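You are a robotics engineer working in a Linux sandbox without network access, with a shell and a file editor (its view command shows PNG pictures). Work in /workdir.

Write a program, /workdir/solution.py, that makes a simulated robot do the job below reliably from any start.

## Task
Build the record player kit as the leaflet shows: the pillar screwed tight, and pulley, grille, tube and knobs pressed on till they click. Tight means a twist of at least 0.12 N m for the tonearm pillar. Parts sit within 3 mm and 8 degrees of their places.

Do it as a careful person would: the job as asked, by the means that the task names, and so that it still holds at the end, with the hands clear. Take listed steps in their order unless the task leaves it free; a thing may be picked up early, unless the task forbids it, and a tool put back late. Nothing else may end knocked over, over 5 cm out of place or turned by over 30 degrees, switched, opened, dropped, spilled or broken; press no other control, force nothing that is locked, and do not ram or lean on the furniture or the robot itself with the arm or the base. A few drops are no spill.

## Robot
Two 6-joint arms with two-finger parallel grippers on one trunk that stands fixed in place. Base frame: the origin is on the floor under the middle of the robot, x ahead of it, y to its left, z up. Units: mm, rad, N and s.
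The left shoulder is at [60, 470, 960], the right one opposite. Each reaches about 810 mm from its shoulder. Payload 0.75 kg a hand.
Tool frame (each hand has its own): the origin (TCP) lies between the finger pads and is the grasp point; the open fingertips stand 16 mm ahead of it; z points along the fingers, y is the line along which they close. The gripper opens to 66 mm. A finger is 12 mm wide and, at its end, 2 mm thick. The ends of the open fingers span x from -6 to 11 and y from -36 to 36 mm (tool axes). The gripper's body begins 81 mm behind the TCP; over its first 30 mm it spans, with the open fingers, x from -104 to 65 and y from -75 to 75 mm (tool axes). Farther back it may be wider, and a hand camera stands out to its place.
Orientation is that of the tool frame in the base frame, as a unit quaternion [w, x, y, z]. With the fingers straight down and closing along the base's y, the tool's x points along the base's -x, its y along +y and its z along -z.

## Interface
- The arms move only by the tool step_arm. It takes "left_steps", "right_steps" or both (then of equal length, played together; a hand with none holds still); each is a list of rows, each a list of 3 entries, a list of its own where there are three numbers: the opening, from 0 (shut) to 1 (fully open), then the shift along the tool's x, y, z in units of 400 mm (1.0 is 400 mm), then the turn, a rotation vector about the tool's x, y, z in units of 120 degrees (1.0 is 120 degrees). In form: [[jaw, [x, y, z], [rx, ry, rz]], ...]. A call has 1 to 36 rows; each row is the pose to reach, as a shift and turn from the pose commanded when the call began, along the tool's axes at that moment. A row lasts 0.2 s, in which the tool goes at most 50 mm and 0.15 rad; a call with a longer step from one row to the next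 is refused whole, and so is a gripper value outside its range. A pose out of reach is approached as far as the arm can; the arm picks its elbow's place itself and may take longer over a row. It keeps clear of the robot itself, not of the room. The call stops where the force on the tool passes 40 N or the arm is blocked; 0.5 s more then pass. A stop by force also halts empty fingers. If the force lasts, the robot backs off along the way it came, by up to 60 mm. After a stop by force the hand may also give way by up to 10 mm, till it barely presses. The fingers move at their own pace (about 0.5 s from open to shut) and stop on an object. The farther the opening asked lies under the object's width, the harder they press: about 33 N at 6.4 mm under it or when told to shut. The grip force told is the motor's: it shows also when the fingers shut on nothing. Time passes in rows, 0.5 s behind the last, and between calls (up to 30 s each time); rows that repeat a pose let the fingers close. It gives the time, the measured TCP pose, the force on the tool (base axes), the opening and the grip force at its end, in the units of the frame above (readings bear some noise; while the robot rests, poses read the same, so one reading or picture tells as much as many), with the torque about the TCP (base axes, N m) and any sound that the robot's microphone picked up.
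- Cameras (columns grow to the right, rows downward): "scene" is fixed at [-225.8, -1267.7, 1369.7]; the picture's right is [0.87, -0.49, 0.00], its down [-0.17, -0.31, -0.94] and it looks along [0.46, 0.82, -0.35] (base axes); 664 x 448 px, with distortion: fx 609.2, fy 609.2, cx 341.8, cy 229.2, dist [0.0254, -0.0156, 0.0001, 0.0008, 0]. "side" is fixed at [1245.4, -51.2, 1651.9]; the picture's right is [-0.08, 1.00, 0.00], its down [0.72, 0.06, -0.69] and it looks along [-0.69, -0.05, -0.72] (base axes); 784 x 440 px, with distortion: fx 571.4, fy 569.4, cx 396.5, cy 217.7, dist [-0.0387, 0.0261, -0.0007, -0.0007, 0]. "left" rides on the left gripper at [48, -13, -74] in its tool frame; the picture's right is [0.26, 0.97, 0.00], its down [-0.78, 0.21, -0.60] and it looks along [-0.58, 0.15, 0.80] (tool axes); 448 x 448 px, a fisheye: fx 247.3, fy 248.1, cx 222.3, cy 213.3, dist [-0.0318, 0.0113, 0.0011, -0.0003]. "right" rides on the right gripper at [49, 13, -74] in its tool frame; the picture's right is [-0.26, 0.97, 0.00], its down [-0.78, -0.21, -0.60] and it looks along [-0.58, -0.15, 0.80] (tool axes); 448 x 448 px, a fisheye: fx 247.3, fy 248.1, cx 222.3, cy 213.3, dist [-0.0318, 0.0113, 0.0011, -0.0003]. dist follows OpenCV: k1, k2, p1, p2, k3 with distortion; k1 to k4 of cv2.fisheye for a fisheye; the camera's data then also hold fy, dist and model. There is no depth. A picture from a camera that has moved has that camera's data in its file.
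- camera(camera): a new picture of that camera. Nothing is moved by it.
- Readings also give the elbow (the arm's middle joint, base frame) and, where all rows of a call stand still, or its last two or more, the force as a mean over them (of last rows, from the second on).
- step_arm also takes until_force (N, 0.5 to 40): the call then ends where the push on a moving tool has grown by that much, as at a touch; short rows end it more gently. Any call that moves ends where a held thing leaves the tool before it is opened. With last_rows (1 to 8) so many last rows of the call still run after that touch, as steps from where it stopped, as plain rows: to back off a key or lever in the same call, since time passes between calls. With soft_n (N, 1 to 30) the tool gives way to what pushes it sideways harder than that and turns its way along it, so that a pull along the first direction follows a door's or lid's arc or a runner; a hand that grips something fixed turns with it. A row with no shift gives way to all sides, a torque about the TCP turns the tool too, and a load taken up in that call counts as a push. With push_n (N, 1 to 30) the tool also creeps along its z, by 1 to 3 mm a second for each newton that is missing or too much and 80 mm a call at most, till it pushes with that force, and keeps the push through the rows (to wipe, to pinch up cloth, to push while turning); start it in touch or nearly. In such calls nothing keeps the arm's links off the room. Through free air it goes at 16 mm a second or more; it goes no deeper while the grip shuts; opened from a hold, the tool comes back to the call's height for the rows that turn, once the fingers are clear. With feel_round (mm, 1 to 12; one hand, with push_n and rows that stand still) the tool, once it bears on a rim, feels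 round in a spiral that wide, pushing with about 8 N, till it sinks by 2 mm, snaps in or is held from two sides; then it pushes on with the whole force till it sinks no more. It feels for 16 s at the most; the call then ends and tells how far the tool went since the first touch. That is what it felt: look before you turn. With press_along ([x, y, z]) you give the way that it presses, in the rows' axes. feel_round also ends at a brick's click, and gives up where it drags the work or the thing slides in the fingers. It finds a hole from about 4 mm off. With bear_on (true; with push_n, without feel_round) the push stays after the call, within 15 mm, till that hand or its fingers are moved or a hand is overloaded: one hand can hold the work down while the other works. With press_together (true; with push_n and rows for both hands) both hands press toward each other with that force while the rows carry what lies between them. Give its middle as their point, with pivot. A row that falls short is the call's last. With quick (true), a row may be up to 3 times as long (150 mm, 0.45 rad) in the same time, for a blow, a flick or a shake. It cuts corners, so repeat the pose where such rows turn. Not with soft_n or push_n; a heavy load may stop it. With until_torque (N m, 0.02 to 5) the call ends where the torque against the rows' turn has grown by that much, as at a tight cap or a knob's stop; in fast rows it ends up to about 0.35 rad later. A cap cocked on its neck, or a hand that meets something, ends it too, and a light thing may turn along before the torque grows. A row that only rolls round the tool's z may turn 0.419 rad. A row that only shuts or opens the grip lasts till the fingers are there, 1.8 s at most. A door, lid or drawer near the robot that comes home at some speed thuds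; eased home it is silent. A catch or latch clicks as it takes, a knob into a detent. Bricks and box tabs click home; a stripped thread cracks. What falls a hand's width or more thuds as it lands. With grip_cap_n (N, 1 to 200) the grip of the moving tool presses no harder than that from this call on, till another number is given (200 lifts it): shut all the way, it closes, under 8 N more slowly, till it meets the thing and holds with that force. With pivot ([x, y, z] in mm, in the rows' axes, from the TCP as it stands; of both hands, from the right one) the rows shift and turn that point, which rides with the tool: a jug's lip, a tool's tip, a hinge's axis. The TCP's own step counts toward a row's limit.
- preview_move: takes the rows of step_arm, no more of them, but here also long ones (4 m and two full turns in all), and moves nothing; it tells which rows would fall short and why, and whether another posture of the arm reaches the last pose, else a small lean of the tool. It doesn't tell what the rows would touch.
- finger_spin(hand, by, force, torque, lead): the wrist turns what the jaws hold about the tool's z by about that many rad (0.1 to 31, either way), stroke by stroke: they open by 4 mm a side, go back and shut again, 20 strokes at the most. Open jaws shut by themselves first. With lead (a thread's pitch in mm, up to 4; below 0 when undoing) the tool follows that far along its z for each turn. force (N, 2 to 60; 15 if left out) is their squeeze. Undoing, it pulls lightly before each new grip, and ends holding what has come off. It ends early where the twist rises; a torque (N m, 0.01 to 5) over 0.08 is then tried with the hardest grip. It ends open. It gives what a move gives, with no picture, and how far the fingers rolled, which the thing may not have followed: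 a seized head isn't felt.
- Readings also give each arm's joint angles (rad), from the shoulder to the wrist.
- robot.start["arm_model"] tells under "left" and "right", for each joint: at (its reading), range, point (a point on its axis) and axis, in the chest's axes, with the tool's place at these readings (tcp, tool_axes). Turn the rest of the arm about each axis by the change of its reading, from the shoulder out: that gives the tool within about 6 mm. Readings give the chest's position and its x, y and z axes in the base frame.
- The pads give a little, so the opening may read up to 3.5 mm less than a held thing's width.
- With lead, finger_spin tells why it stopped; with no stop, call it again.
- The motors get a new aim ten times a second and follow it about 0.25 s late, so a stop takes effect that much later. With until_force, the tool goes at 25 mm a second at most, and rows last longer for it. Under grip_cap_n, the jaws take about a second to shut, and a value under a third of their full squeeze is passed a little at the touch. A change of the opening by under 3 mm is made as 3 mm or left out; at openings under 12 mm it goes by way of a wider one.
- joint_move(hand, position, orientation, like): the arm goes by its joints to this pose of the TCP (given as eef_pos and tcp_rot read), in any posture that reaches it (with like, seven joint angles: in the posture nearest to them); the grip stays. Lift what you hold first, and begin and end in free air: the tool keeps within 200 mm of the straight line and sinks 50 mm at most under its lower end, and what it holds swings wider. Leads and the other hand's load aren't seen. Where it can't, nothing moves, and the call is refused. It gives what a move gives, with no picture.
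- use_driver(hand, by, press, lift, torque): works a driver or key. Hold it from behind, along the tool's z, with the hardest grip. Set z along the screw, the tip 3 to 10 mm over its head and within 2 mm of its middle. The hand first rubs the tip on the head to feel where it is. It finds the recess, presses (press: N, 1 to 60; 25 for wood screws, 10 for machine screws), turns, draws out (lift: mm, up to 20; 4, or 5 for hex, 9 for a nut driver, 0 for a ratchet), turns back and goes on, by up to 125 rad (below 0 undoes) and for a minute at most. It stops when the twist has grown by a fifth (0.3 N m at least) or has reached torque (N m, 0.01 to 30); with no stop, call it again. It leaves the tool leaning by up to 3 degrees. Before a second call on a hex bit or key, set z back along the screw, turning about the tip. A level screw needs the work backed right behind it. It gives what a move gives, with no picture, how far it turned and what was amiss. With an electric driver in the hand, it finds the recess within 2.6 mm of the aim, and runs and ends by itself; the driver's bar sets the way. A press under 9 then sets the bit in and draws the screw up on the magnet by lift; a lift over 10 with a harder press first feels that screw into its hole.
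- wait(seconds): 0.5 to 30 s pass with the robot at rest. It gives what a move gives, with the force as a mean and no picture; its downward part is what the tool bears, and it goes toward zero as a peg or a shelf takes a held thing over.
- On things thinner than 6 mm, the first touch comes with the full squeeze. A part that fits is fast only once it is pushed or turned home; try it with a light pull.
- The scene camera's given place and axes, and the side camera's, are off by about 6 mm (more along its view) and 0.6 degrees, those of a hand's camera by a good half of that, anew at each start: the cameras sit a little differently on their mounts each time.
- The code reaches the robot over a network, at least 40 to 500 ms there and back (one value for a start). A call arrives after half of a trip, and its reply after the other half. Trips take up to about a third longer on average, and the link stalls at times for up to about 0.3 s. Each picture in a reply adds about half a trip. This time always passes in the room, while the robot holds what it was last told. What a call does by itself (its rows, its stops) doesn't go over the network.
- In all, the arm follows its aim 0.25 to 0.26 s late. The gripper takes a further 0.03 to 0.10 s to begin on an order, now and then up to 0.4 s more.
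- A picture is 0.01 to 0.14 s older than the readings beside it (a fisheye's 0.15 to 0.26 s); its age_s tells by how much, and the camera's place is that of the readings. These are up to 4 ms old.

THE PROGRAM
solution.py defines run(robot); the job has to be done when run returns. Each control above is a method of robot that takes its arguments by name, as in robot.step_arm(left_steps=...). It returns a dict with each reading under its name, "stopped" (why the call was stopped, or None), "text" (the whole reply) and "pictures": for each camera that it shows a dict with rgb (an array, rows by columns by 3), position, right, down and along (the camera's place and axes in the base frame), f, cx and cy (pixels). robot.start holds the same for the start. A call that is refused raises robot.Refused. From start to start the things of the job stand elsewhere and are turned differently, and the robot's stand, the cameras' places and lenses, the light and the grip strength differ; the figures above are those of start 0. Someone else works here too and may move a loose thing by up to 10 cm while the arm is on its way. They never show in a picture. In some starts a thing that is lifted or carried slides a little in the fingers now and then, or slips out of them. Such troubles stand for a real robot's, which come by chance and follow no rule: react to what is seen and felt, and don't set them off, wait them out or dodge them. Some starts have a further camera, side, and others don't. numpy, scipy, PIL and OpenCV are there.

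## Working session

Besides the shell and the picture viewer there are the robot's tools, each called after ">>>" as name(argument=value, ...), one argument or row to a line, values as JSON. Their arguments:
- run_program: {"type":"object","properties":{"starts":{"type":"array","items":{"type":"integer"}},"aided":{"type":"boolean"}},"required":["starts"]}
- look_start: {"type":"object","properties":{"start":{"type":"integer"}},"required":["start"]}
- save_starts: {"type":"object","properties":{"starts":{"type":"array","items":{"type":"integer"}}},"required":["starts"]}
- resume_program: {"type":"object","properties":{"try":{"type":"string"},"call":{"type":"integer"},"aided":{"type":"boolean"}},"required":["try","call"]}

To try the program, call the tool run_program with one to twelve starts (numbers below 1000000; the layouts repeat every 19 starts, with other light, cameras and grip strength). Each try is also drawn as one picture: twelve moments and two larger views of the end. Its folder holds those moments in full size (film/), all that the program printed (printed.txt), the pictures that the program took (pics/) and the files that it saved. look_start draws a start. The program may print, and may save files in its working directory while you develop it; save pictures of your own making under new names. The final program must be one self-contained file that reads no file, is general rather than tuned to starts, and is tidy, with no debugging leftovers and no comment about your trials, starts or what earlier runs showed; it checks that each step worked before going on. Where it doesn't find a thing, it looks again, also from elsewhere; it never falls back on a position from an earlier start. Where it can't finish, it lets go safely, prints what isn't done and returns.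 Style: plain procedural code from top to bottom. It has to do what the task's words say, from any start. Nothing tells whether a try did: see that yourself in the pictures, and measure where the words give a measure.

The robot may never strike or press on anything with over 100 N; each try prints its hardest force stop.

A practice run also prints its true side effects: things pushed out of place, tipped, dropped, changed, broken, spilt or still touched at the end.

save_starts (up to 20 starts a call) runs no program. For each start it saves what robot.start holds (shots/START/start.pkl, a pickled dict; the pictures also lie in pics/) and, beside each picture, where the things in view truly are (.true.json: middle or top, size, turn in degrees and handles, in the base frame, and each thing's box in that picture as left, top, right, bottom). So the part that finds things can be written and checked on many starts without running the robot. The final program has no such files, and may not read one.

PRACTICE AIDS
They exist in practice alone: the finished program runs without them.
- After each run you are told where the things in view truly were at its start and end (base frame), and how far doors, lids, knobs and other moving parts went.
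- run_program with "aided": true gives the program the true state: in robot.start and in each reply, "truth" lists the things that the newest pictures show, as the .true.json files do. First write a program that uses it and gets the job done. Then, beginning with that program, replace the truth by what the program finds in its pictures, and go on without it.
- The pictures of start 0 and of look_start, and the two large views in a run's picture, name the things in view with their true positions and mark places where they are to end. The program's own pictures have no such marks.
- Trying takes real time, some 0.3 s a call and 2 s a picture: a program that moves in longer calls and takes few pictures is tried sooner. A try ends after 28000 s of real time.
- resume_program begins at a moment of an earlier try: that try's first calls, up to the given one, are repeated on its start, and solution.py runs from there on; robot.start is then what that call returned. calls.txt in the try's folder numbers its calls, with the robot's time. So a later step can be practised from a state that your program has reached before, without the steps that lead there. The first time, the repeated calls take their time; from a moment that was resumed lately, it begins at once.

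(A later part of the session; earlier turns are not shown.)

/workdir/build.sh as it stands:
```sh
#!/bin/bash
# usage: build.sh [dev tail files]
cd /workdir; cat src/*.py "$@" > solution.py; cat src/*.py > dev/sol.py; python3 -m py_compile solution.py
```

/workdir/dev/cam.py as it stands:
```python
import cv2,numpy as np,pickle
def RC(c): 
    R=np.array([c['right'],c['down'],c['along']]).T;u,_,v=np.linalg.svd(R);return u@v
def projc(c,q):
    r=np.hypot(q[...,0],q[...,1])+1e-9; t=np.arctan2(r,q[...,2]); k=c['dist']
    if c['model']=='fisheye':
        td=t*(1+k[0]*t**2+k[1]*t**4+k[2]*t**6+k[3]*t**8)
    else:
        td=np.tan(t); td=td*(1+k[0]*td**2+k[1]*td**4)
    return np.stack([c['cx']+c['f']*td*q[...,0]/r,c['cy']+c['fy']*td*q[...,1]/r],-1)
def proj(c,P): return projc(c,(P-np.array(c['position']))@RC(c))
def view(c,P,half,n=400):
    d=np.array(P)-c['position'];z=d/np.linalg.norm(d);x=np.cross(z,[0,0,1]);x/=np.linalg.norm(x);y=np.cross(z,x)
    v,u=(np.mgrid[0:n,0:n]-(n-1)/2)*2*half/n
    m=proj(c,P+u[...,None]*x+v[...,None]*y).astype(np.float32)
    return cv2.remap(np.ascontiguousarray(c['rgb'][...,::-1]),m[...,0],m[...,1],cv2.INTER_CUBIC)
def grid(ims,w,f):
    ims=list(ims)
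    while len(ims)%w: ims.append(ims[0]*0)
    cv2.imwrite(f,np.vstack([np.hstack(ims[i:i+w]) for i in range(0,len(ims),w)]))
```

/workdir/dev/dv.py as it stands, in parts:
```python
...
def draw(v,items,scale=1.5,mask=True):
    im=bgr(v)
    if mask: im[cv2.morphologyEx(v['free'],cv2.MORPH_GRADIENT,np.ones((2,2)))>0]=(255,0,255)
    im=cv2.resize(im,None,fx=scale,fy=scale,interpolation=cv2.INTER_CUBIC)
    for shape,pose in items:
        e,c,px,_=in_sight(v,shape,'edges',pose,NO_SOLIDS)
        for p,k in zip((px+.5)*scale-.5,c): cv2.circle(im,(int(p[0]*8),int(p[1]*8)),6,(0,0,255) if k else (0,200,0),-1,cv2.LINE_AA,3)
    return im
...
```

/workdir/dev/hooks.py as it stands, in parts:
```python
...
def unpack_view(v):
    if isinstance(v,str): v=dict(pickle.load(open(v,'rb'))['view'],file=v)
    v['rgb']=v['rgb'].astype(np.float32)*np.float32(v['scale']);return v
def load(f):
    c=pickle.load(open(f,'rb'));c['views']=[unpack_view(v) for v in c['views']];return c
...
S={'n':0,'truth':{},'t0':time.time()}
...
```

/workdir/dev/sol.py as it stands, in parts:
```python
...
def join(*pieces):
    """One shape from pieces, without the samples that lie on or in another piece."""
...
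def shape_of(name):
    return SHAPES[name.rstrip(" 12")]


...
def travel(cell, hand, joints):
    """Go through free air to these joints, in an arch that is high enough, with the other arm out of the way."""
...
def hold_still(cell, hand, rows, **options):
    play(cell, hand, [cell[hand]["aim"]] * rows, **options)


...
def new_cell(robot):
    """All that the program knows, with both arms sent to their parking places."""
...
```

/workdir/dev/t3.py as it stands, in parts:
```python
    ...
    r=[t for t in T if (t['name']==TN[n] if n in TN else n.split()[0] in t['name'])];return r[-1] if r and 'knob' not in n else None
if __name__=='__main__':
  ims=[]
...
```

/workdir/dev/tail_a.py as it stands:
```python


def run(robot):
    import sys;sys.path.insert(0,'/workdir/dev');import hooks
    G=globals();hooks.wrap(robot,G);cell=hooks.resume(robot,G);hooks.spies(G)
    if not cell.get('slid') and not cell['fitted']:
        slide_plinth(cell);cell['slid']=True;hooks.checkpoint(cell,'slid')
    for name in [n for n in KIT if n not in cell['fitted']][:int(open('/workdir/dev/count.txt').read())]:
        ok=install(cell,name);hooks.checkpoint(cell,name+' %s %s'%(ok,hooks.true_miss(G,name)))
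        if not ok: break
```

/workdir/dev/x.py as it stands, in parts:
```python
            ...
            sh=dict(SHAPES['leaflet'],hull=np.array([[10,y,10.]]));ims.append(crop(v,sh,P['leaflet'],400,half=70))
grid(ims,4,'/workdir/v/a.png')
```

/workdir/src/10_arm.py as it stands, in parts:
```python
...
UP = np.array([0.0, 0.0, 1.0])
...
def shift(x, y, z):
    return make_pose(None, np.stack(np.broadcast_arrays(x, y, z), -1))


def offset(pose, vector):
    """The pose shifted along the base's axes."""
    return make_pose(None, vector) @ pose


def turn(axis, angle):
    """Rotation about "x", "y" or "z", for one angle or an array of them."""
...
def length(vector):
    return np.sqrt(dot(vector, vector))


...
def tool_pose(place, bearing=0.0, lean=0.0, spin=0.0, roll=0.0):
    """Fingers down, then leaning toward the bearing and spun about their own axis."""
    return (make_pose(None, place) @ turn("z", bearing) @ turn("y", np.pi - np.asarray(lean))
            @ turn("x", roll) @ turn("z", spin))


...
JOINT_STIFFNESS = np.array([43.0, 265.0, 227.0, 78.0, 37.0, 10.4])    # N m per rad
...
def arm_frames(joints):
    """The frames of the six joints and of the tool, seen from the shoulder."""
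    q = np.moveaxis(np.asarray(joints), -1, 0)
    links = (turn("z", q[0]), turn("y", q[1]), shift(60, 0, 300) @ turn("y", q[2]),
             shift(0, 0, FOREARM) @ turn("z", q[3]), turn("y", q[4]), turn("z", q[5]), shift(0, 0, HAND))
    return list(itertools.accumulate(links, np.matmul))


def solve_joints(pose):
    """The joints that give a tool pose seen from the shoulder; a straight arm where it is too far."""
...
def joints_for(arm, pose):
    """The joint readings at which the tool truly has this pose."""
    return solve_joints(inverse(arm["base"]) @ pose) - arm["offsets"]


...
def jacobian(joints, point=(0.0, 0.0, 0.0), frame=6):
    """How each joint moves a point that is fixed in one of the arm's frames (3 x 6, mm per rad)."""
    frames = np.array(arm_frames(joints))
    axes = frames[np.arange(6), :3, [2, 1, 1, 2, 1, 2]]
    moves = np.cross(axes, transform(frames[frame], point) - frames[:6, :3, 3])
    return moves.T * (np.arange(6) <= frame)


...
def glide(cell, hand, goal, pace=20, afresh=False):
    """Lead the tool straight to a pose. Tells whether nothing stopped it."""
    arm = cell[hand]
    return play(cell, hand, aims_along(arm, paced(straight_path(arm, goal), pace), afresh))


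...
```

>>> resume_program(
  try="007_start0",
  call=120,
  aided=true,
)

```text
start 0: the program crashed; ended at 361 s after 139 calls; force stops 0; side effects: player idler is still touched; picture: runs/012_start0/film.png
truly, at the start (base frame, mm): player plinth middle [550.0, 70.0, 772.0], turned -90.0 degrees; brass bearing bush middle [514.0, 237.0, 752.0], turned -27.0 degrees; small motor middle [444.0, 231.0, 755.0], turned -3.0 degrees; rubber idler wheel middle [511.0, -314.0, 751.0], turned -91.0 degrees; drive hub middle [447.0, 339.0, 770.0], turned 48.0 degrees; turntable platter middle [600.0, 380.0, 765.0], turned 0.0 degrees; singles adapter middle [440.0, -333.0, 751.0], turned -90.0 degrees; forked arm rest middle [590.0, -210.0, 782.0], turned -90.0 degrees; tonearm middle [547.0, -145.0, 764.0], turned -90.0 degrees; counterweight middle [519.0, -92.0, 749.0], turned -11.0 degrees; pickup cartridge middle [569.0, -262.0, 758.0], turned -180.0 degrees; small speaker middle [724.0, -314.0, 755.0], turned 152.0 degrees; motor pulley middle [623.0, -220.0, 753.0], turned 31.0 degrees; tonearm pillar middle [690.0, -222.0, 757.0], turned 114.0 degrees; speaker grille middle [590.0, -333.0, 753.0], turned -90.0 degrees; amplifier tube middle [681.0, -156.0, 756.0], turned 51.0 degrees
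truly, at the end (base frame, mm): player plinth middle [294.0, 42.0, 772.0], turned -91.0 degrees; brass bearing bush middle [295.0, 97.0, 793.0], turned -164.0 degrees; small motor middle [259.0, 148.0, 781.0], turned -74.0 degrees; rubber idler wheel middle [278.0, 131.0, 817.0], turned 78.0 degrees; drive hub middle [447.0, 339.0, 770.0], turned 48.0 degrees; turntable platter middle [600.0, 380.0, 765.0], turned 0.0 degrees; singles adapter middle [440.0, -333.0, 751.0], turned -90.0 degrees; forked arm rest middle [590.0, -210.0, 782.0], turned -90.0 degrees; tonearm middle [547.0, -145.0, 764.0], turned -90.0 degrees; counterweight middle [518.0, -94.0, 749.0], turned -10.0 degrees; pickup cartridge middle [569.0, -262.0, 758.0], turned -180.0 degrees; small speaker middle [724.0, -314.0, 755.0], turned 152.0 degrees; motor pulley middle [288.0, 150.0, 788.0], turned 106.0 degrees; tonearm pillar middle [690.0, -222.0, 757.0], turned 111.0 degrees; speaker grille middle [590.0, -333.0, 753.0], turned -90.0 degrees; amplifier tube middle [681.0, -156.0, 757.0], turned 51.0 degrees
all 143, clock 199, cpu 1, real 34
  #144 plan_pick motor left w30 pitch 45 cost 0.5+0.6
  #147 pick_up FAILED
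  #156 look_again [('motor', True)]
  #156 plan_pick motor left w30 pitch 45 cost 1.1+0.6
  #168 settle miss [-0.7  0.5 -1.1]
  #169 set_jaw 0 -> 28.6
  #173 held 0.42 moved [ 0.2  1.4  0.3 -1.2  0.  -1.4] width 28.6
  #176 held 0.34 moved [-0.  -0.2 -0.  -0.1  0.   0.2] width 28.6
  #182 settle miss [ 0.5 -0.4 -1.4]
left to go [ 0.2 -0.   1. ]
== motor True TRUE [-105.4  -35.8    1. ] tilt 0: call 186, clock 258, cpu 3, real 79
  #187 plan_pick bush left w28 pitch 45 cost 0.3+0.6
  #193 settle miss [-0.6  0.8 -1.4]
  #194 set_jaw 0 -> 26.6
  #198 held 0.44 moved [ 0.1  2.6  0.1 -0.5  0.3  1.3] width 26.6
  #201 held 0.47 moved [ 0.3 -2.   0.3  0.2  0.1 -0.1] width 26.6
  #204 settle miss [0.  0.1 0.7]
left to go [-0.1  0.1 13.1]
== bush True TRUE [-55.   0.  13.] tilt 1: call 208, clock 290, cpu 3, real 104
  #209 plan_pick pulley right w14 pitch 45 cost 0.9+0.9
  #221 settle miss [ 0.7 -0.3  0.7]
  #222 set_jaw 0 -> 12.8
  #226 held 0.29 moved [ 0.1 -1.9  0.1 -0.2  0.   0.9] width 12.8
  #230 held 0.32 moved [ 0.   0.1  0.1 -0.3  0.1  0.9] width 12.8
  #236 settle miss [ 1.5  0.6 -0.9]
left to go [3.8 5.8 7.3]
pressed 10 [3.9 5.9 7.3] [-0.3, -1.7, 9.0]
pressed 20 [3.9 5.9 7.2] [4.0, 6.2, 15.2]
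pressed 28 [4.  5.8 7.1] [1.2, 2.7, 20.5]
== pulley True TRUE [-107.9   -7.9    8. ] tilt 180: call 245, clock 336, cpu 4, real 142
  #246 plan_pick idler right w30 pitch 22 cost 0.2+0.2
  #251 settle miss [-0.5  0.3 -0.3]
  #252 set_jaw 0 -> 28.9
  #256 held 0.54 moved [-0.1 -1.3 -0.   0.6  0.1  0.3] width 28.9
  #259 held 0.56 moved [ 0.  -3.3  0.   0.2  0.  -0.2] width 28.9
Traceback (most recent call last):
  File "solution.py", line 1575, in run
    ok=install(cell,name);hooks.checkpoint(cell,name+' %s %s'%(ok,hooks.true_miss(G,name)))
  File "solution.py", line 1552, in install
    elif put_in(cell, hand, pose):
         ~~~~~~^^^^^^^^^^^^^^^^^^
  File "solution.py", line 1515, in put_in
    tool = track_plinth(cell, view) @ place @ inverse(arm["held pose"])
           ~~~~~~~~~~~~~~~~~~~~~~~~~^~~~~~~
ValueError: matmul: Input operand 0 does not have enough dimensions (has 0, gufunc core with signature (n?,k),(k,m?)->(n?,m?) requires 1)
```

```bash
cd /workdir/dev && cat > sv.py <<'E'
# sv.py run call[r] ... : show logged views with overlays (r: raw); -z zoom on the pinch
from dv import *
import hooks
def get(run,n):
    d=pickle.load(open(glob.glob(f'/workdir/runs/{run}*/v{n}.pkl' if '_' not in run else f'/workdir/runs/{run.replace("_","_start")}/v{n}.pkl')[0],'rb'));return hooks.unpack_view(d['view']),d['cell'],d['truth']
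if __name__=='__main__':
    ims=[];A=[a for a in sys.argv[1:] if a[0]!='-'];run=A[0];z='-z' in sys.argv
    for a in A[1:]:
        if '_' in a: run=a;continue
        v,c,T=get(run,a.rstrip('r'));arm=c[v['hand']]
        items=[(shape_of(n),p) for n,p in c['poses'].items() if n not in('robot','leaflet') and length(p[:3,3]-v['pose'][:3,3])<350]
        if arm['held']: items.append((shape_of(arm['held']),v['tool']@arm['held pose']))
        im=draw(v,[] if a.endswith('r') else items,2.2 if z else 1,False);im=im[150:550,290:690].copy() if z else im[:385].copy()
        cv2.putText(im,a,(3,14),0,.5,(0,255,255),1);ims.append(im)
    grid(ims,min(4,len(ims)),'/workdir/v/a.png')
E
python3 sv.py 012 -z 198r 201r 209r 226r 230r 246r 256r 259r
```

```text
(no output)
```

View /workdir/v/a.png

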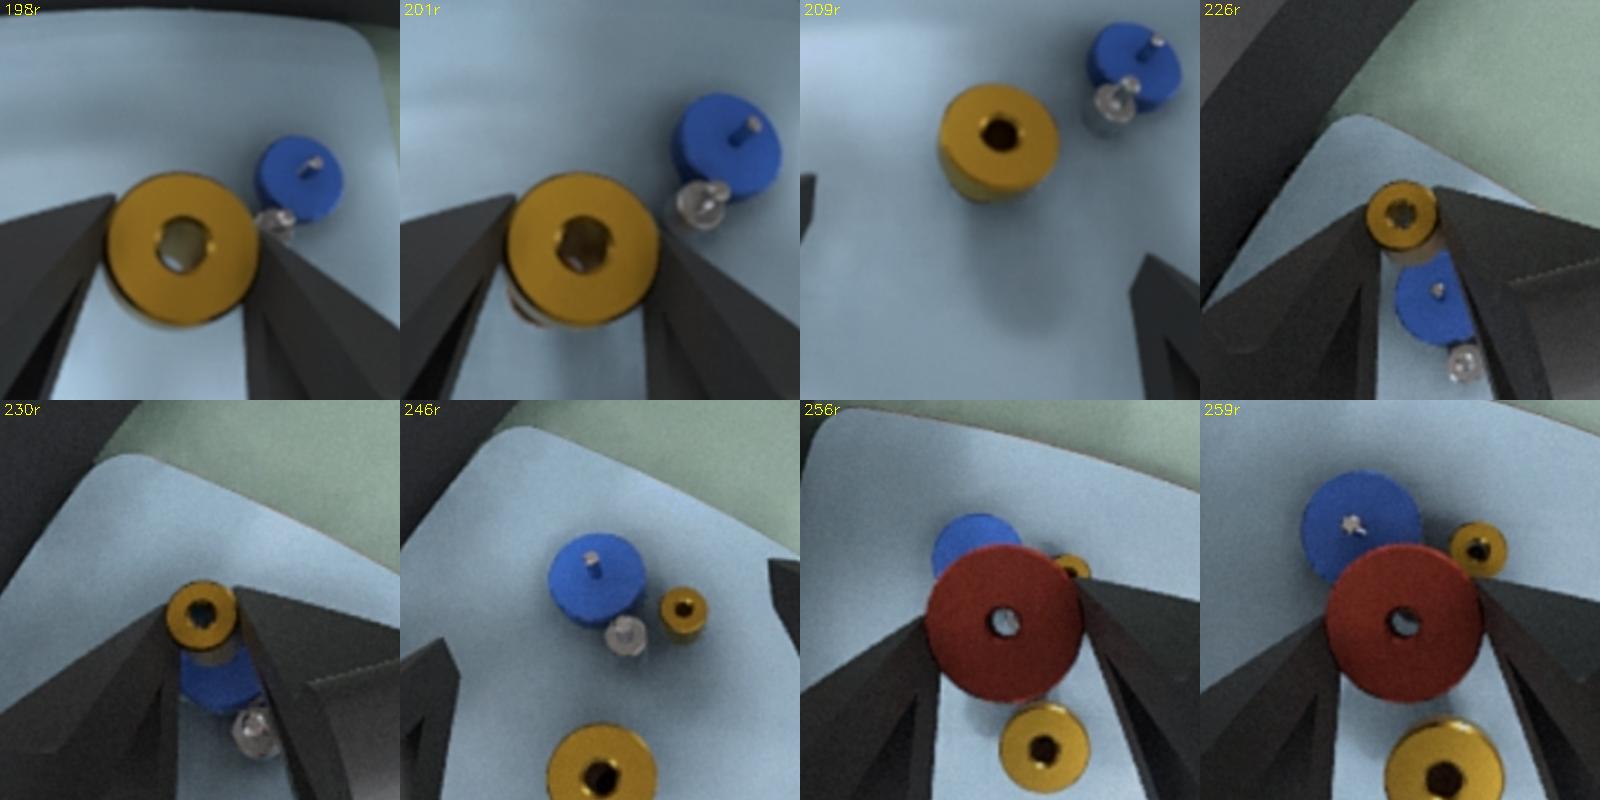

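```bash
cd /workdir && cat >> dev/hooks.py <<'E'
    pl=G['play']
    def play(c,h,aims,**k):
        a=c[h];a0,j0=a['aim'],a['joints'];r=pl(c,h,aims,**k)
        open('trace.txt','a').write('#%d %s n%d daim %s dq %s lead %s F %s w %s\n'%(S['n'],h[0],len(aims),(a['aim']-a0)*1e3,(a['joints']-j0)*1e3,(a['aim']-a['joints']-G['sag'](a,a['joints']))*1e3,c['reply'][h+'_ft_force'],a['width']))
        return r
    G['play']=play
E
echo 1 > dev/count.txt; ./build.sh dev/tail_a.py; tail -2 runs/012_start0/calls.txt
```

```text
258 360.9 s step_arm
259 361.0 s camera
```

>>> resume_program(
  try="012_start0",
  call=208,
  aided=true,
)

```text
start 0: the program crashed; ended at 314 s after 14 calls; force stops 0; side effects: player pulley is still touched; picture: runs/013_start0/film.png
truly, at the start (base frame, mm): player plinth middle [550.0, 70.0, 772.0], turned -90.0 degrees; brass bearing bush middle [514.0, 237.0, 752.0], turned -27.0 degrees; small motor middle [444.0, 231.0, 755.0], turned -3.0 degrees; rubber idler wheel middle [511.0, -314.0, 751.0], turned -91.0 degrees; drive hub middle [447.0, 339.0, 770.0], turned 48.0 degrees; turntable platter middle [600.0, 380.0, 765.0], turned 0.0 degrees; singles adapter middle [440.0, -333.0, 751.0], turned -90.0 degrees; forked arm rest middle [590.0, -210.0, 782.0], turned -90.0 degrees; tonearm middle [547.0, -145.0, 764.0], turned -90.0 degrees; counterweight middle [519.0, -92.0, 749.0], turned -11.0 degrees; pickup cartridge middle [569.0, -262.0, 758.0], turned -180.0 degrees; small speaker middle [724.0, -314.0, 755.0], turned 152.0 degrees; motor pulley middle [623.0, -220.0, 753.0], turned 31.0 degrees; tonearm pillar middle [690.0, -222.0, 757.0], turned 114.0 degrees; speaker grille middle [590.0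, -333.0, 753.0], turned -90.0 degrees; amplifier tube middle [681.0, -156.0, 756.0], turned 51.0 degrees
truly, at the end (base frame, mm): player plinth middle [294.0, 42.0, 772.0], turned -91.0 degrees; brass bearing bush middle [295.0, 97.0, 793.0], turned -164.0 degrees; small motor middle [260.0, 148.0, 781.0], turned -73.0 degrees; rubber idler wheel middle [511.0, -314.0, 751.0], turned -91.0 degrees; drive hub middle [447.0, 339.0, 770.0], turned 48.0 degrees; turntable platter middle [600.0, 380.0, 765.0], turned 0.0 degrees; singles adapter middle [440.0, -333.0, 751.0], turned -90.0 degrees; forked arm rest middle [590.0, -210.0, 782.0], turned -90.0 degrees; tonearm middle [547.0, -145.0, 764.0], turned -90.0 degrees; counterweight middle [518.0, -94.0, 749.0], turned -10.0 degrees; pickup cartridge middle [569.0, -262.0, 758.0], turned -180.0 degrees; small speaker middle [724.0, -314.0, 755.0], turned 152.0 degrees; motor pulley middle [259.0, 150.0, 857.0], turned 76.0 degrees; tonearm pillar middle [690.0, -222.0, 757.0], turned 114.0 degrees; speaker grille middle [590.0, -333.0, 753.0], turned -90.0 degrees; amplifier tube middle [681.0, -156.0, 756.0], turned 51.0 degrees
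resume /workdir/runs/012_start0/ck208.pkl 208 0.3
  #208 plan_pick pulley right w14 pitch 45 cost 0.9+0.9
  #217 settle miss [ 2.1  0.5 -0.5]
  #218 set_jaw 0 -> 12.8
  #222 held 0.33 moved [ 0.1 -4.   0.1 -0.7  0.2  0.3] width 12.8
Traceback (most recent call last):
  File "solution.py", line 1575, in run
    ok=install(cell,name);hooks.checkpoint(cell,name+' %s %s'%(ok,hooks.true_miss(G,name)))
  File "solution.py", line 1552, in install
    elif put_in(cell, hand, pose):
         ~~~~~~^^^^^^^^^^^^^^^^^^
  File "solution.py", line 1515, in put_in
    tool = track_plinth(cell, view) @ place @ inverse(arm["held pose"])
           ~~~~~~~~~~~~~~~~~~~~~~~~~^~~~~~~
ValueError: matmul: Input operand 0 does not have enough dimensions (has 0, gufunc core with signature (n?,k),(k,m?)->(n?,m?) requires 1)
```

```bash
cd /workdir && cat runs/013_start0/trace.txt | tr -s ' '
```

```text
#209 l n14 daim [ 976.2 -1343.8 1352.5 399. -698.4 594.5] dq [ 971. -1341.5 1347.3 393.6 -696.8 582.6] lead [10. -8.6 13.4 3.5 -4.2 11.5] F [4.4, -0.7, 2.2] w 65.5
#210 r n16 daim [ 308. 1175.7 -902.3 910. -298.9 1380.4] dq [ 298.7 1170.3 -892.1 904.8 -299.6 1363. ] lead [ 3.6 14.4 -1.6 -3.9 1.2 9.8] F [-3.9, -0.8, 1.9] w 66.0
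#211 r n1 daim [0. 0. 0. 0. 0. 0.] dq [-0. 0.4 -0.8 -0.2 0.2 0.3] lead [ 3.6 14.1 -0.9 -3.8 1. 9.4] F [-3.9, -0.9, 2.4] w 66.0
#213 r n4 daim [ 22.7 99.8 -131.1 -28.1 68.8 15.1] dq [ 22.5 98.1 -125.6 -31.5 67.3 23.5] lead [ 3.8 16.4 -6.3 -0.5 2.3 0.9] F [-8.5, -2.1, 2.3] w 22.5
#214 r n1 daim [ 0.1 0.1 -0.7 15.6 -14.3 0. ] dq [-0.2 0.9 -4.7 7. -4.3 -2.4] lead [ 4.1 15.6 -2.2 8.1 -7.5 3.4] F [-9.1, -1.7, 2.4] w 22.5
#215 r n5 daim [ 24.9 45.2 -40.3 6.8 -20.1 5.7] dq [ 22.2 44.5 -36.1 14.9 -26.2 7.7] lead [ 6.8 16.6 -6.4 0.1 -1.5 1.4] F [-7.8, -1.8, 2.3] w 22.5
#216 r n1 daim [ 0.9 1.7 -1.5 1.5 12.1 0.5] dq [ 0.9 4.8 -7.1 4.2 12.9 0.5] lead [ 6.8 13.5 -0.9 -2.6 -2.3 1.4] F [-8.6, -1.4, 2.3] w 22.5
#217 r n1 daim [ 0. -0. 1.6 -8.7 -8.7 -0. ] dq [ 0.6 2.7 -4.6 -3.1 -9.7 0.4] lead [ 6.2 10.8 5.4 -8.2 -1.3 1. ] F [1.6, 0.4, 1.3] w 22.5
#218 r n2 daim [0. 0. 0. 0. 0. 0.] dq [-0.1 0.6 -1.4 -4.1 1.5 -1.5] lead [ 6.3 10.3 6.7 -4.1 -2.7 2.5] F [-5.2, -1.1, 2.4] w 12.8
#219 r n6 daim [ -2.7 -106.2 27.4 -20.6 42. 52.3] dq [ 0.6 -82.8 30.7 -23.6 35.7 48. ] lead [ 3. -13.2 3.7 -1.2 3.9 6.7] F [7.4, 1.7, -4.3] w 12.8
#220 r n25 daim [ 854.7 97.4 -381.4 -83.9 175.4 231.6] dq [ 856.5 73.2 -377.7 -82.9 184.2 235.1] lead [ 1.3 12.3 1.1 -2.7 -3.3 3.2] F [-6.0, -10.2, 0.0] w 12.8
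#221 r n1 daim [0. 0. 0. 0. 0. 0.] dq [ 0.1 0.7 -1.7 -0.2 0.6 0.8] lead [ 1.2 11.6 2.8 -2.5 -3.9 2.4] F [-6.6, -10.2, -0.5] w 12.8
```

```bash
cd /workdir && cat > dev/tail_b.py <<'E'


def run(robot):
    np.set_printoptions(precision=1,suppress=True,linewidth=220)
    cell=new_cell(robot);h='right';a=cell[h]
    travel(cell,h,joints_for(a,tool_pose([330,0,900],1.0,0.3)));glide(cell,h,offset(a['tool'],-20*UP),5)
    for j in range(5):
        o=[];J=jacobian(a['joints']);c=J[:,j];e=np.eye(6)[j]/1000;p0=a['tool'][:3,3];tot=0
        for d in ((20,-5,-5,5,5,-2,-2,-2,-2) if j not in(1,2) else (30,-10,-10,-10,10,10,10)):
            tot+=d;play(cell,h,[a['aim']+d*e]);r=[(a['tool'][:3,3]-p0)@c/(c@c)]
            hold_still(cell,h,3);r.append((a['tool'][:3,3]-p0)@c/(c@c))
            o.append('%d:%.1f,%.1f'%(tot,*r))
        print('q%d'%(j+1),'  '.join(o))
E
./build.sh dev/tail_b.py
```

```text
(no output)
```

>>> run_program(
  starts=[0,1,2],
  aided=true,
)

```text
start 0: the program ran to its end; ended at 94 s after 86 calls; force stops 0; side effects: none; picture: runs/014_start0/film.png
truly, at the start (base frame, mm): player plinth middle [550.0, 70.0, 772.0], turned -90.0 degrees; brass bearing bush middle [514.0, 237.0, 752.0], turned -27.0 degrees; small motor middle [444.0, 231.0, 755.0], turned -3.0 degrees; rubber idler wheel middle [511.0, -314.0, 751.0], turned -91.0 degrees; drive hub middle [447.0, 339.0, 770.0], turned 48.0 degrees; turntable platter middle [600.0, 380.0, 765.0], turned 0.0 degrees; singles adapter middle [440.0, -333.0, 751.0], turned -90.0 degrees; forked arm rest middle [590.0, -210.0, 782.0], turned -90.0 degrees; tonearm middle [547.0, -145.0, 764.0], turned -90.0 degrees; counterweight middle [519.0, -92.0, 749.0], turned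 -11.0 degrees; pickup cartridge middle [569.0, -262.0, 758.0], turned -180.0 degrees; small speaker middle [724.0, -314.0, 755.0], turned 152.0 degrees; motor pulley middle [623.0, -220.0, 753.0], turned 31.0 degrees; tonearm pillar middle [690.0, -222.0, 757.0], turned 114.0 degrees; speaker grille middle [590.0, -333.0, 753.0], turned -90.0 degrees; amplifier tube middle [681.0, -156.0, 756.0], turned 51.0 degrees
truly, at the end (base frame, mm): player plinth middle [550.0, 70.0, 772.0], turned -90.0 degrees; brass bearing bush middle [514.0, 237.0, 752.0], turned -27.0 degrees; small motor middle [444.0, 231.0, 755.0], turned -3.0 degrees; rubber idler wheel middle [511.0, -314.0, 751.0], turned -91.0 degrees; drive hub middle [447.0, 339.0, 770.0], turned 48.0 degrees; turntable platter middle [600.0, 380.0, 765.0], turned 0.0 degrees; singles adapter middle [440.0, -333.0, 751.0], turned -90.0 degrees; forked arm rest middle [590.0, -210.0, 782.0], turned -90.0 degrees; tonearm middle [547.0, -145.0, 764.0], turned -90.0 degrees; counterweight middle [519.0, -92.0, 749.0], turned -11.0 degrees; pickup cartridge middle [569.0, -262.0, 758.0], turned -180.0 degrees; small speaker middle [724.0, -314.0, 755.0], turned 152.0 degrees; motor pulley middle [623.0, -220.0, 753.0], turned 31.0 degrees; tonearm pillar middle [690.0, -222.0, 757.0], turned 114.0 degrees; speaker grille middle [590.0, -333.0, 753.0], turned -90.0 degrees; amplifier tube middle [681.0, -156.0, 756.0], turned 51.0 degrees
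q1 20:0.0,0.0  15:0.0,0.0  10:0.0,0.0  15:0.0,0.0  20:0.0,0.0  18:0.0,0.0  16:0.0,0.0  14:0.0,0.0  12:0.0,0.0
q2 30:0.0,0.0  20:0.0,0.0  10:0.0,0.0  0:0.0,0.0  10:0.0,0.0  20:0.0,0.0  30:0.0,0.0
q3 30:0.0,0.0  20:0.0,0.0  10:0.0,0.0  0:0.0,0.0  10:0.0,0.0  20:0.0,0.0  30:0.0,0.0
q4 20:0.0,0.0  15:0.0,0.0  10:0.0,0.0  15:0.0,0.0  20:0.0,0.0  18:0.0,0.0  16:0.0,0.0  14:0.0,0.0  12:0.0,0.0
q5 20:0.0,0.0  15:0.0,0.0  10:0.0,0.0  15:0.0,0.0  20:0.0,0.0  18:0.0,0.0  16:0.0,0.0  14:0.0,0.0  12:0.0,0.0

start 1: the program ran to its end; ended at 122 s after 86 calls; force stops 0; side effects: none; picture: runs/014_start1/film.png
truly, at the start (base frame, mm): player plinth middle [551.0, -15.0, 772.0], turned -90.0 degrees; brass bearing bush middle [410.0, 390.0, 759.0], turned -152.0 degrees; small motor middle [556.0, 434.0, 755.0], turned -178.0 degrees; rubber idler wheel middle [515.0, -433.0, 751.0], turned -90.0 degrees; drive hub middle [398.0, 285.0, 765.0], turned 103.0 degrees; turntable platter middle [600.0, 280.0, 765.0], turned 0.0 degrees; singles adapter middle [503.0, -321.0, 753.0], turned 2.0 degrees; forked arm rest middle [590.0, -310.0, 782.0], turned -90.0 degrees; tonearm middle [547.0, -245.0, 764.0], turned -90.0 degrees; counterweight middle [628.0, -355.0, 758.0], turned -59.0 degrees; pickup cartridge middle [632.0, -304.0, 758.0], turned -6.0 degrees; small speaker middle [718.0, -395.0, 751.0], turned 104.0 degrees; motor pulley middle [716.0, -342.0, 747.0], turned 20.0 degrees; tonearm pillar middle [537.0, -372.0, 757.0], turned -173.0 degrees; speaker grille middle [590.0, -433.0, 753.0], turned -90.0 degrees; amplifier tube middle [720.0, -254.0, 750.0], turned 2.0 degrees
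truly, at the end (base frame, mm): player plinth middle [551.0, -15.0, 772.0], turned -90.0 degrees; brass bearing bush middle [410.0, 390.0, 759.0], turned -152.0 degrees; small motor middle [556.0, 434.0, 755.0], turned -178.0 degrees; rubber idler wheel middle [515.0, -433.0, 751.0], turned -90.0 degrees; drive hub middle [398.0, 285.0, 765.0], turned 103.0 degrees; turntable platter middle [600.0, 280.0, 765.0], turned 0.0 degrees; singles adapter middle [503.0, -321.0, 753.0], turned 2.0 degrees; forked arm rest middle [590.0, -310.0, 782.0], turned -90.0 degrees; tonearm middle [547.0, -245.0, 764.0], turned -90.0 degrees; counterweight middle [628.0, -355.0, 758.0], turned -59.0 degrees; pickup cartridge middle [632.0, -304.0, 758.0], turned -6.0 degrees; small speaker middle [718.0, -395.0, 751.0], turned 104.0 degrees; motor pulley middle [716.0, -342.0, 747.0], turned 20.0 degrees; tonearm pillar middle [537.0, -372.0, 757.0], turned -173.0 degrees; speaker grille middle [590.0, -433.0, 753.0], turned -90.0 degrees; amplifier tube middle [720.0, -254.0, 750.0], turned 2.0 degrees
q1 20:0.0,0.0  15:0.0,0.0  10:0.0,0.0  15:0.0,0.0  20:0.0,0.0  18:0.0,0.0  16:0.0,0.0  14:0.0,0.0  12:0.0,0.0
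q2 30:0.0,0.0  20:0.0,0.0  10:0.0,0.0  0:0.0,0.0  10:0.0,0.0  20:0.0,0.0  30:0.0,0.0
q3 30:0.0,0.0  20:0.0,0.0  10:0.0,0.0  0:0.0,0.0  10:0.0,0.0  20:0.0,0.0  30:0.0,0.0
q4 20:0.0,0.0  15:0.0,0.0  10:0.0,0.0  15:0.0,0.0  20:0.0,0.0  18:0.0,0.0  16:0.0,0.0  14:0.0,0.0  12:0.0,0.0
q5 20:0.0,0.0  15:0.0,0.0  10:0.0,0.0  15:0.0,0.0  20:0.0,0.0  18:0.0,0.0  16:0.0,0.0  14:0.0,0.0  12:0.0,0.0

start 2: the program ran to its end; ended at 130 s after 86 calls; force stops 0; side effects: none; picture: runs/014_start2/film.png
truly, at the start (base frame, mm): player plinth middle [546.0, 12.0, 772.0], turned 3.0 degrees; brass bearing bush middle [477.0, 347.0, 759.0], turned -25.0 degrees; small motor middle [476.0, 216.0, 766.0], turned 113.0 degrees; rubber idler wheel middle [515.0, -433.0, 751.0], turned -90.0 degrees; drive hub middle [489.0, 291.0, 770.0], turned -36.0 degrees; turntable platter middle [611.0, 276.0, 765.0], turned 1.0 degrees; singles adapter middle [440.0, -433.0, 751.0], turned -90.0 degrees; forked arm rest middle [590.0, -310.0, 782.0], turned -90.0 degrees; tonearm middle [547.0, -245.0, 764.0], turned -90.0 degrees; counterweight middle [678.0, -169.0, 752.0], turned 128.0 degrees; pickup cartridge middle [540.0, -376.0, 758.0], turned -85.0 degrees; small speaker middle [724.0, -432.0, 751.0], turned -73.0 degrees; motor pulley middle [680.0, -227.0, 753.0], turned 7.0 degrees; tonearm pillar middle [556.0, -158.0, 751.0], turned -72.0 degrees; speaker grille middle [590.0, -433.0, 753.0], turned -90.0 degrees; amplifier tube middle [628.0, -367.0, 757.0], turned -37.0 degrees
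truly, at the end (base frame, mm): player plinth middle [546.0, 12.0, 772.0], turned 3.0 degrees; brass bearing bush middle [477.0, 347.0, 759.0], turned -25.0 degrees; small motor middle [476.0, 216.0, 766.0], turned 113.0 degrees; rubber idler wheel middle [515.0, -433.0, 751.0], turned -90.0 degrees; drive hub middle [489.0, 291.0, 770.0], turned -36.0 degrees; turntable platter middle [611.0, 276.0, 765.0], turned 1.0 degrees; singles adapter middle [440.0, -433.0, 751.0], turned -90.0 degrees; forked arm rest middle [590.0, -310.0, 782.0], turned -90.0 degrees; tonearm middle [547.0, -245.0, 764.0], turned -90.0 degrees; counterweight middle [678.0, -169.0, 752.0], turned 128.0 degrees; pickup cartridge middle [540.0, -376.0, 758.0], turned -85.0 degrees; small speaker middle [724.0, -432.0, 751.0], turned -73.0 degrees; motor pulley middle [680.0, -227.0, 753.0], turned 7.0 degrees; tonearm pillar middle [556.0, -158.0, 751.0], turned -72.0 degrees; speaker grille middle [590.0, -433.0, 753.0], turned -90.0 degrees; amplifier tube middle [628.0, -367.0, 757.0], turned -37.0 degrees
q1 20:0.0,0.0  15:0.0,0.0  10:0.0,0.0  15:0.0,0.0  20:0.0,0.0  18:0.0,0.0  16:0.0,0.0  14:0.0,0.0  12:0.0,0.0
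q2 30:0.0,0.0  20:0.0,0.0  10:0.0,0.0  0:0.0,0.0  10:0.0,0.0  20:0.0,0.0  30:0.0,0.0
q3 30:0.0,0.0  20:0.0,0.0  10:0.0,0.0  0:0.0,0.0  10:0.0,0.0  20:0.0,0.0  30:0.0,0.0
q4 20:0.0,0.0  15:0.0,0.0  10:0.0,0.0  15:0.0,0.0  20:0.0,0.0  18:0.0,0.0  16:0.0,0.0  14:0.0,0.0  12:0.0,0.0
q5 20:0.0,0.0  15:0.0,0.0  10:0.0,0.0  15:0.0,0.0  20:0.0,0.0  18:0.0,0.0  16:0.0,0.0  14:0.0,0.0  12:0.0,0.0
```

```bash
cd /workdir && sed -i 's/c=J\[:,j\];/c=J[:,j]\/1000;/' dev/tail_b.py && ./build.sh dev/tail_b.py
```

```text
(no output)
```

>>> run_program(
  starts=[0,2],
  aided=true,
)

```text
start 0: the program ran to its end; ended at 94 s after 86 calls; force stops 0; side effects: none; picture: runs/015_start0/film.png
truly, at the start (base frame, mm): player plinth middle [550.0, 70.0, 772.0], turned -90.0 degrees; brass bearing bush middle [514.0, 237.0, 752.0], turned -27.0 degrees; small motor middle [444.0, 231.0, 755.0], turned -3.0 degrees; rubber idler wheel middle [511.0, -314.0, 751.0], turned -91.0 degrees; drive hub middle [447.0, 339.0, 770.0], turned 48.0 degrees; turntable platter middle [600.0, 380.0, 765.0], turned 0.0 degrees; singles adapter middle [440.0, -333.0, 751.0], turned -90.0 degrees; forked arm rest middle [590.0, -210.0, 782.0], turned -90.0 degrees; tonearm middle [547.0, -145.0, 764.0], turned -90.0 degrees; counterweight middle [519.0, -92.0, 749.0], turned -11.0 degrees; pickup cartridge middle [569.0, -262.0, 758.0], turned -180.0 degrees; small speaker middle [724.0, -314.0, 755.0], turned 152.0 degrees; motor pulley middle [623.0, -220.0, 753.0], turned 31.0 degrees; tonearm pillar middle [690.0, -222.0, 757.0], turned 114.0 degrees; speaker grille middle [590.0, -333.0, 753.0], turned -90.0 degrees; amplifier tube middle [681.0, -156.0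, 756.0], turned 51.0 degrees
truly, at the end (base frame, mm): player plinth middle [550.0, 70.0, 772.0], turned -90.0 degrees; brass bearing bush middle [514.0, 237.0, 752.0], turned -27.0 degrees; small motor middle [444.0, 231.0, 755.0], turned -3.0 degrees; rubber idler wheel middle [511.0, -314.0, 751.0], turned -91.0 degrees; drive hub middle [447.0, 339.0, 770.0], turned 48.0 degrees; turntable platter middle [600.0, 380.0, 765.0], turned 0.0 degrees; singles adapter middle [440.0, -333.0, 751.0], turned -90.0 degrees; forked arm rest middle [590.0, -210.0, 782.0], turned -90.0 degrees; tonearm middle [547.0, -145.0, 764.0], turned -90.0 degrees; counterweight middle [519.0, -92.0, 749.0], turned -11.0 degrees; pickup cartridge middle [569.0, -262.0, 758.0], turned -180.0 degrees; small speaker middle [724.0, -314.0, 755.0], turned 152.0 degrees; motor pulley middle [623.0, -220.0, 753.0], turned 31.0 degrees; tonearm pillar middle [690.0, -222.0, 757.0], turned 114.0 degrees; speaker grille middle [590.0, -333.0, 753.0], turned -90.0 degrees; amplifier tube middle [681.0, -156.0, 756.0], turned 51.0 degrees
q1 20:19.8,19.5  15:19.4,19.4  10:16.8,16.8  15:16.7,17.6  20:17.6,17.6  18:17.6,17.6  16:17.5,17.5  14:17.5,17.5  12:17.5,17.5
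q2 30:27.9,28.6  20:28.9,28.9  10:30.1,30.1  0:28.8,28.8  10:28.7,28.7  20:28.1,28.1  30:29.0,29.8
q3 30:20.1,20.7  20:23.4,26.1  10:16.6,15.3  0:8.1,8.1  10:7.0,7.0  20:14.5,14.7  30:26.5,27.4
q4 20:18.5,19.1  15:19.1,19.1  10:9.4,9.4  15:9.4,9.4  20:15.8,15.8  18:15.8,15.8  16:15.8,15.8  14:15.5,15.5  12:10.8,10.8
q5 20:17.2,17.2  15:21.9,23.8  10:8.9,11.2  15:11.2,11.2  20:21.5,21.5  18:21.5,21.5  16:21.5,21.5  14:16.0,15.6  12:15.6,15.6

start 2: the program ran to its end; ended at 130 s after 86 calls; force stops 0; side effects: none; picture: runs/015_start2/film.png
truly, at the start (base frame, mm): player plinth middle [546.0, 12.0, 772.0], turned 3.0 degrees; brass bearing bush middle [477.0, 347.0, 759.0], turned -25.0 degrees; small motor middle [476.0, 216.0, 766.0], turned 113.0 degrees; rubber idler wheel middle [515.0, -433.0, 751.0], turned -90.0 degrees; drive hub middle [489.0, 291.0, 770.0], turned -36.0 degrees; turntable platter middle [611.0, 276.0, 765.0], turned 1.0 degrees; singles adapter middle [440.0, -433.0, 751.0], turned -90.0 degrees; forked arm rest middle [590.0, -310.0, 782.0], turned -90.0 degrees; tonearm middle [547.0, -245.0, 764.0], turned -90.0 degrees; counterweight middle [678.0, -169.0, 752.0], turned 128.0 degrees; pickup cartridge middle [540.0, -376.0, 758.0], turned -85.0 degrees; small speaker middle [724.0, -432.0, 751.0], turned -73.0 degrees; motor pulley middle [680.0, -227.0, 753.0], turned 7.0 degrees; tonearm pillar middle [556.0, -158.0, 751.0], turned -72.0 degrees; speaker grille middle [590.0, -433.0, 753.0], turned -90.0 degrees; amplifier tube middle [628.0, -367.0, 757.0], turned -37.0 degrees
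truly, at the end (base frame, mm): player plinth middle [546.0, 12.0, 772.0], turned 3.0 degrees; brass bearing bush middle [477.0, 347.0, 759.0], turned -25.0 degrees; small motor middle [476.0, 216.0, 766.0], turned 113.0 degrees; rubber idler wheel middle [515.0, -433.0, 751.0], turned -90.0 degrees; drive hub middle [489.0, 291.0, 770.0], turned -36.0 degrees; turntable platter middle [611.0, 276.0, 765.0], turned 1.0 degrees; singles adapter middle [440.0, -433.0, 751.0], turned -90.0 degrees; forked arm rest middle [590.0, -310.0, 782.0], turned -90.0 degrees; tonearm middle [547.0, -245.0, 764.0], turned -90.0 degrees; counterweight middle [678.0, -169.0, 752.0], turned 128.0 degrees; pickup cartridge middle [540.0, -376.0, 758.0], turned -85.0 degrees; small speaker middle [724.0, -432.0, 751.0], turned -73.0 degrees; motor pulley middle [680.0, -227.0, 753.0], turned 7.0 degrees; tonearm pillar middle [556.0, -158.0, 751.0], turned -72.0 degrees; speaker grille middle [590.0, -433.0, 753.0], turned -90.0 degrees; amplifier tube middle [628.0, -367.0, 757.0], turned -37.0 degrees
q1 20:21.7,21.7  15:21.7,21.7  10:16.5,16.4  15:16.9,16.9  20:18.7,19.1  18:19.0,19.0  16:19.2,19.2  14:18.4,18.3  12:18.3,18.3
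q2 30:23.6,24.7  20:25.0,25.0  10:24.7,24.5  0:23.0,22.9  10:23.4,23.4  20:23.6,23.6  30:29.1,29.1
q3 30:18.2,19.2  20:18.3,18.3  10:16.3,16.2  0:10.9,10.7  10:9.6,9.7  20:13.5,13.9  30:24.3,25.0
q4 20:16.7,19.4  15:19.4,19.4  10:18.2,18.3  15:18.3,18.3  20:24.0,24.0  18:24.0,24.0  16:21.9,21.9  14:22.0,22.0  12:22.0,22.0
q5 20:11.9,12.5  15:17.0,17.8  10:8.5,8.3  15:6.3,6.3  20:12.2,20.4  18:20.8,20.8  16:25.4,26.5  14:19.2,18.8  12:18.8,18.8
```

```bash
cd /workdir && cat > dev/tail_b.py <<'E'


def run(robot):
    import pickle
    cell=new_cell(robot);h='right';a=cell[h];L=[]
    travel(cell,h,joints_for(a,tool_pose([330,0,900],1.05,0.3)));glide(cell,h,offset(a['tool'],-20*UP),5)
    def rec(tag): L.append((tag,a['aim'].copy(),a['read'].copy(),cell['reply'][h+'_joint angles'],cell['reply'][h+'_elbow'],cell['reply'][h+'_ft_force'],cell['reply'][h+'_torque'],cell['reply']['clock']))
    rec('0')
    for i in range(12): hold_still(cell,h,1);rec('still')
    for i in range(12): play(cell,h,[a['aim']+np.eye(6)[4]*1e-4*(-1)**i]);rec('tiny')
    for j in(4,3,0):
        for d in [1]*16+[-1]*24: play(cell,h,[a['aim']+np.eye(6)[j]*1e-3*d*(1.5 if j else 0.8)]);rec('q%d'%j)
    for i in range(25): play(cell,h,[solve_joints(offset(arm_frames(a['aim'])[-1],-UP))]);rec('down')
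    pickle.dump(L,open('L.pkl','wb'))
E
./build.sh dev/tail_b.py
```

```text
(no output)
```

>>> run_program(
  starts=[2],
  aided=true,
)

```text
start 2: the program ran to its end; ended at 220 s after 173 calls; force stops 0; side effects: none; picture: runs/016_start2/film.png
truly, at the start (base frame, mm): player plinth middle [546.0, 12.0, 772.0], turned 3.0 degrees; brass bearing bush middle [477.0, 347.0, 759.0], turned -25.0 degrees; small motor middle [476.0, 216.0, 766.0], turned 113.0 degrees; rubber idler wheel middle [515.0, -433.0, 751.0], turned -90.0 degrees; drive hub middle [489.0, 291.0, 770.0], turned -36.0 degrees; turntable platter middle [611.0, 276.0, 765.0], turned 1.0 degrees; singles adapter middle [440.0, -433.0, 751.0], turned -90.0 degrees; forked arm rest middle [590.0, -310.0, 782.0], turned -90.0 degrees; tonearm middle [547.0, -245.0, 764.0], turned -90.0 degrees; counterweight middle [678.0, -169.0, 752.0], turned 128.0 degrees; pickup cartridge middle [540.0, -376.0, 758.0], turned -85.0 degrees; small speaker middle [724.0, -432.0, 751.0], turned -73.0 degrees; motor pulley middle [680.0, -227.0, 753.0], turned 7.0 degrees; tonearm pillar middle [556.0, -158.0, 751.0], turned -72.0 degrees; speaker grille middle [590.0, -433.0, 753.0], turned -90.0 degrees; amplifier tube middle [628.0, -367.0, 757.0], turned -37.0 degrees
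truly, at the end (base frame, mm): player plinth middle [546.0, 12.0, 772.0], turned 3.0 degrees; brass bearing bush middle [477.0, 347.0, 759.0], turned -25.0 degrees; small motor middle [476.0, 216.0, 766.0], turned 113.0 degrees; rubber idler wheel middle [515.0, -433.0, 751.0], turned -90.0 degrees; drive hub middle [489.0, 291.0, 770.0], turned -36.0 degrees; turntable platter middle [611.0, 276.0, 765.0], turned 1.0 degrees; singles adapter middle [440.0, -433.0, 751.0], turned -90.0 degrees; forked arm rest middle [590.0, -310.0, 782.0], turned -90.0 degrees; tonearm middle [547.0, -245.0, 764.0], turned -90.0 degrees; counterweight middle [678.0, -169.0, 752.0], turned 128.0 degrees; pickup cartridge middle [540.0, -376.0, 758.0], turned -85.0 degrees; small speaker middle [724.0, -432.0, 751.0], turned -73.0 degrees; motor pulley middle [680.0, -227.0, 753.0], turned 7.0 degrees; tonearm pillar middle [556.0, -158.0, 751.0], turned -72.0 degrees; speaker grille middle [590.0, -433.0, 753.0], turned -90.0 degrees; amplifier tube middle [628.0, -367.0, 757.0], turned -37.0 degrees
```

```bash
cd /workdir/dev && cat > plot.py <<'E'
import numpy as np,cv2
def plot(rows,f='/workdir/v/a.png',W=1400,H=170):
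    ims=[]
    for name,series in rows:
        im=np.full((H,W,3),255,np.uint8);lo=min(np.min(s) for s in series);hi=max(np.max(s) for s in series)+1e-9
        for s,c in zip(series,[(0,0,255),(255,0,0),(0,150,0),(0,0,0),(200,0,200)]):
            p=np.c_[np.linspace(5,W-5,len(s)),H-5-(np.array(s)-lo)/(hi-lo)*(H-10)].astype(np.int32);cv2.polylines(im,[p],False,c,1,cv2.LINE_AA)
            for q in p: cv2.circle(im,tuple(map(int,q)),2,c,-1)
        cv2.putText(im,'%s %.2f..%.2f'%(name,lo,hi),(5,14),0,.5,(0,0,0));im[-1]=0;ims.append(im)
    cv2.imwrite(f,np.vstack(ims))
E
python3 - <<'E'
from dv import *
from plot import plot
L=pickle.load(open('/workdir/runs/016_start2/L.pkl','rb'))
aim=np.array([l[1] for l in L]);R=np.array([l[2] for l in L]);sh=shift(60,-470,960)
A=(sh@arm_frames(aim)[-1])[:,:3,3];P=R[:,:3,3];B=turn('z',aim[0,0])[:3,:3]
A=(A-A[0])@B;P=(P-P[0])@B;q=np.delete(np.array([l[3] for l in L]),2,1)
F=np.array([l[5] for l in L]);T=np.array([l[6] for l in L]);tau=[]
for a,f,t in zip(q,F,T):
    fr=np.array(arm_frames(a));ax=fr[np.arange(6),:3,[2,1,1,2,1,2]];tau.append(f@jacobian(a)/1e3+ax@t)
tau=np.array(tau)/JOINT_STIFFNESS*1e3
plot([('radial',[A[:,0],P[:,0]]),('tang',[A[:,1],P[:,1]]),('z err',[P[:,2]-A[:,2]])]+[('q%d'%(j+1),[(aim[:,j]-aim[0,j])*1e3*(j not in(1,2)),(q[:,j]-(aim[0,j] if j not in(1,2) else aim[:,j]))*1e3,tau[:,j]]) for j in(0,2,3,4)],H=150)
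E
```

```text
(no output)
```

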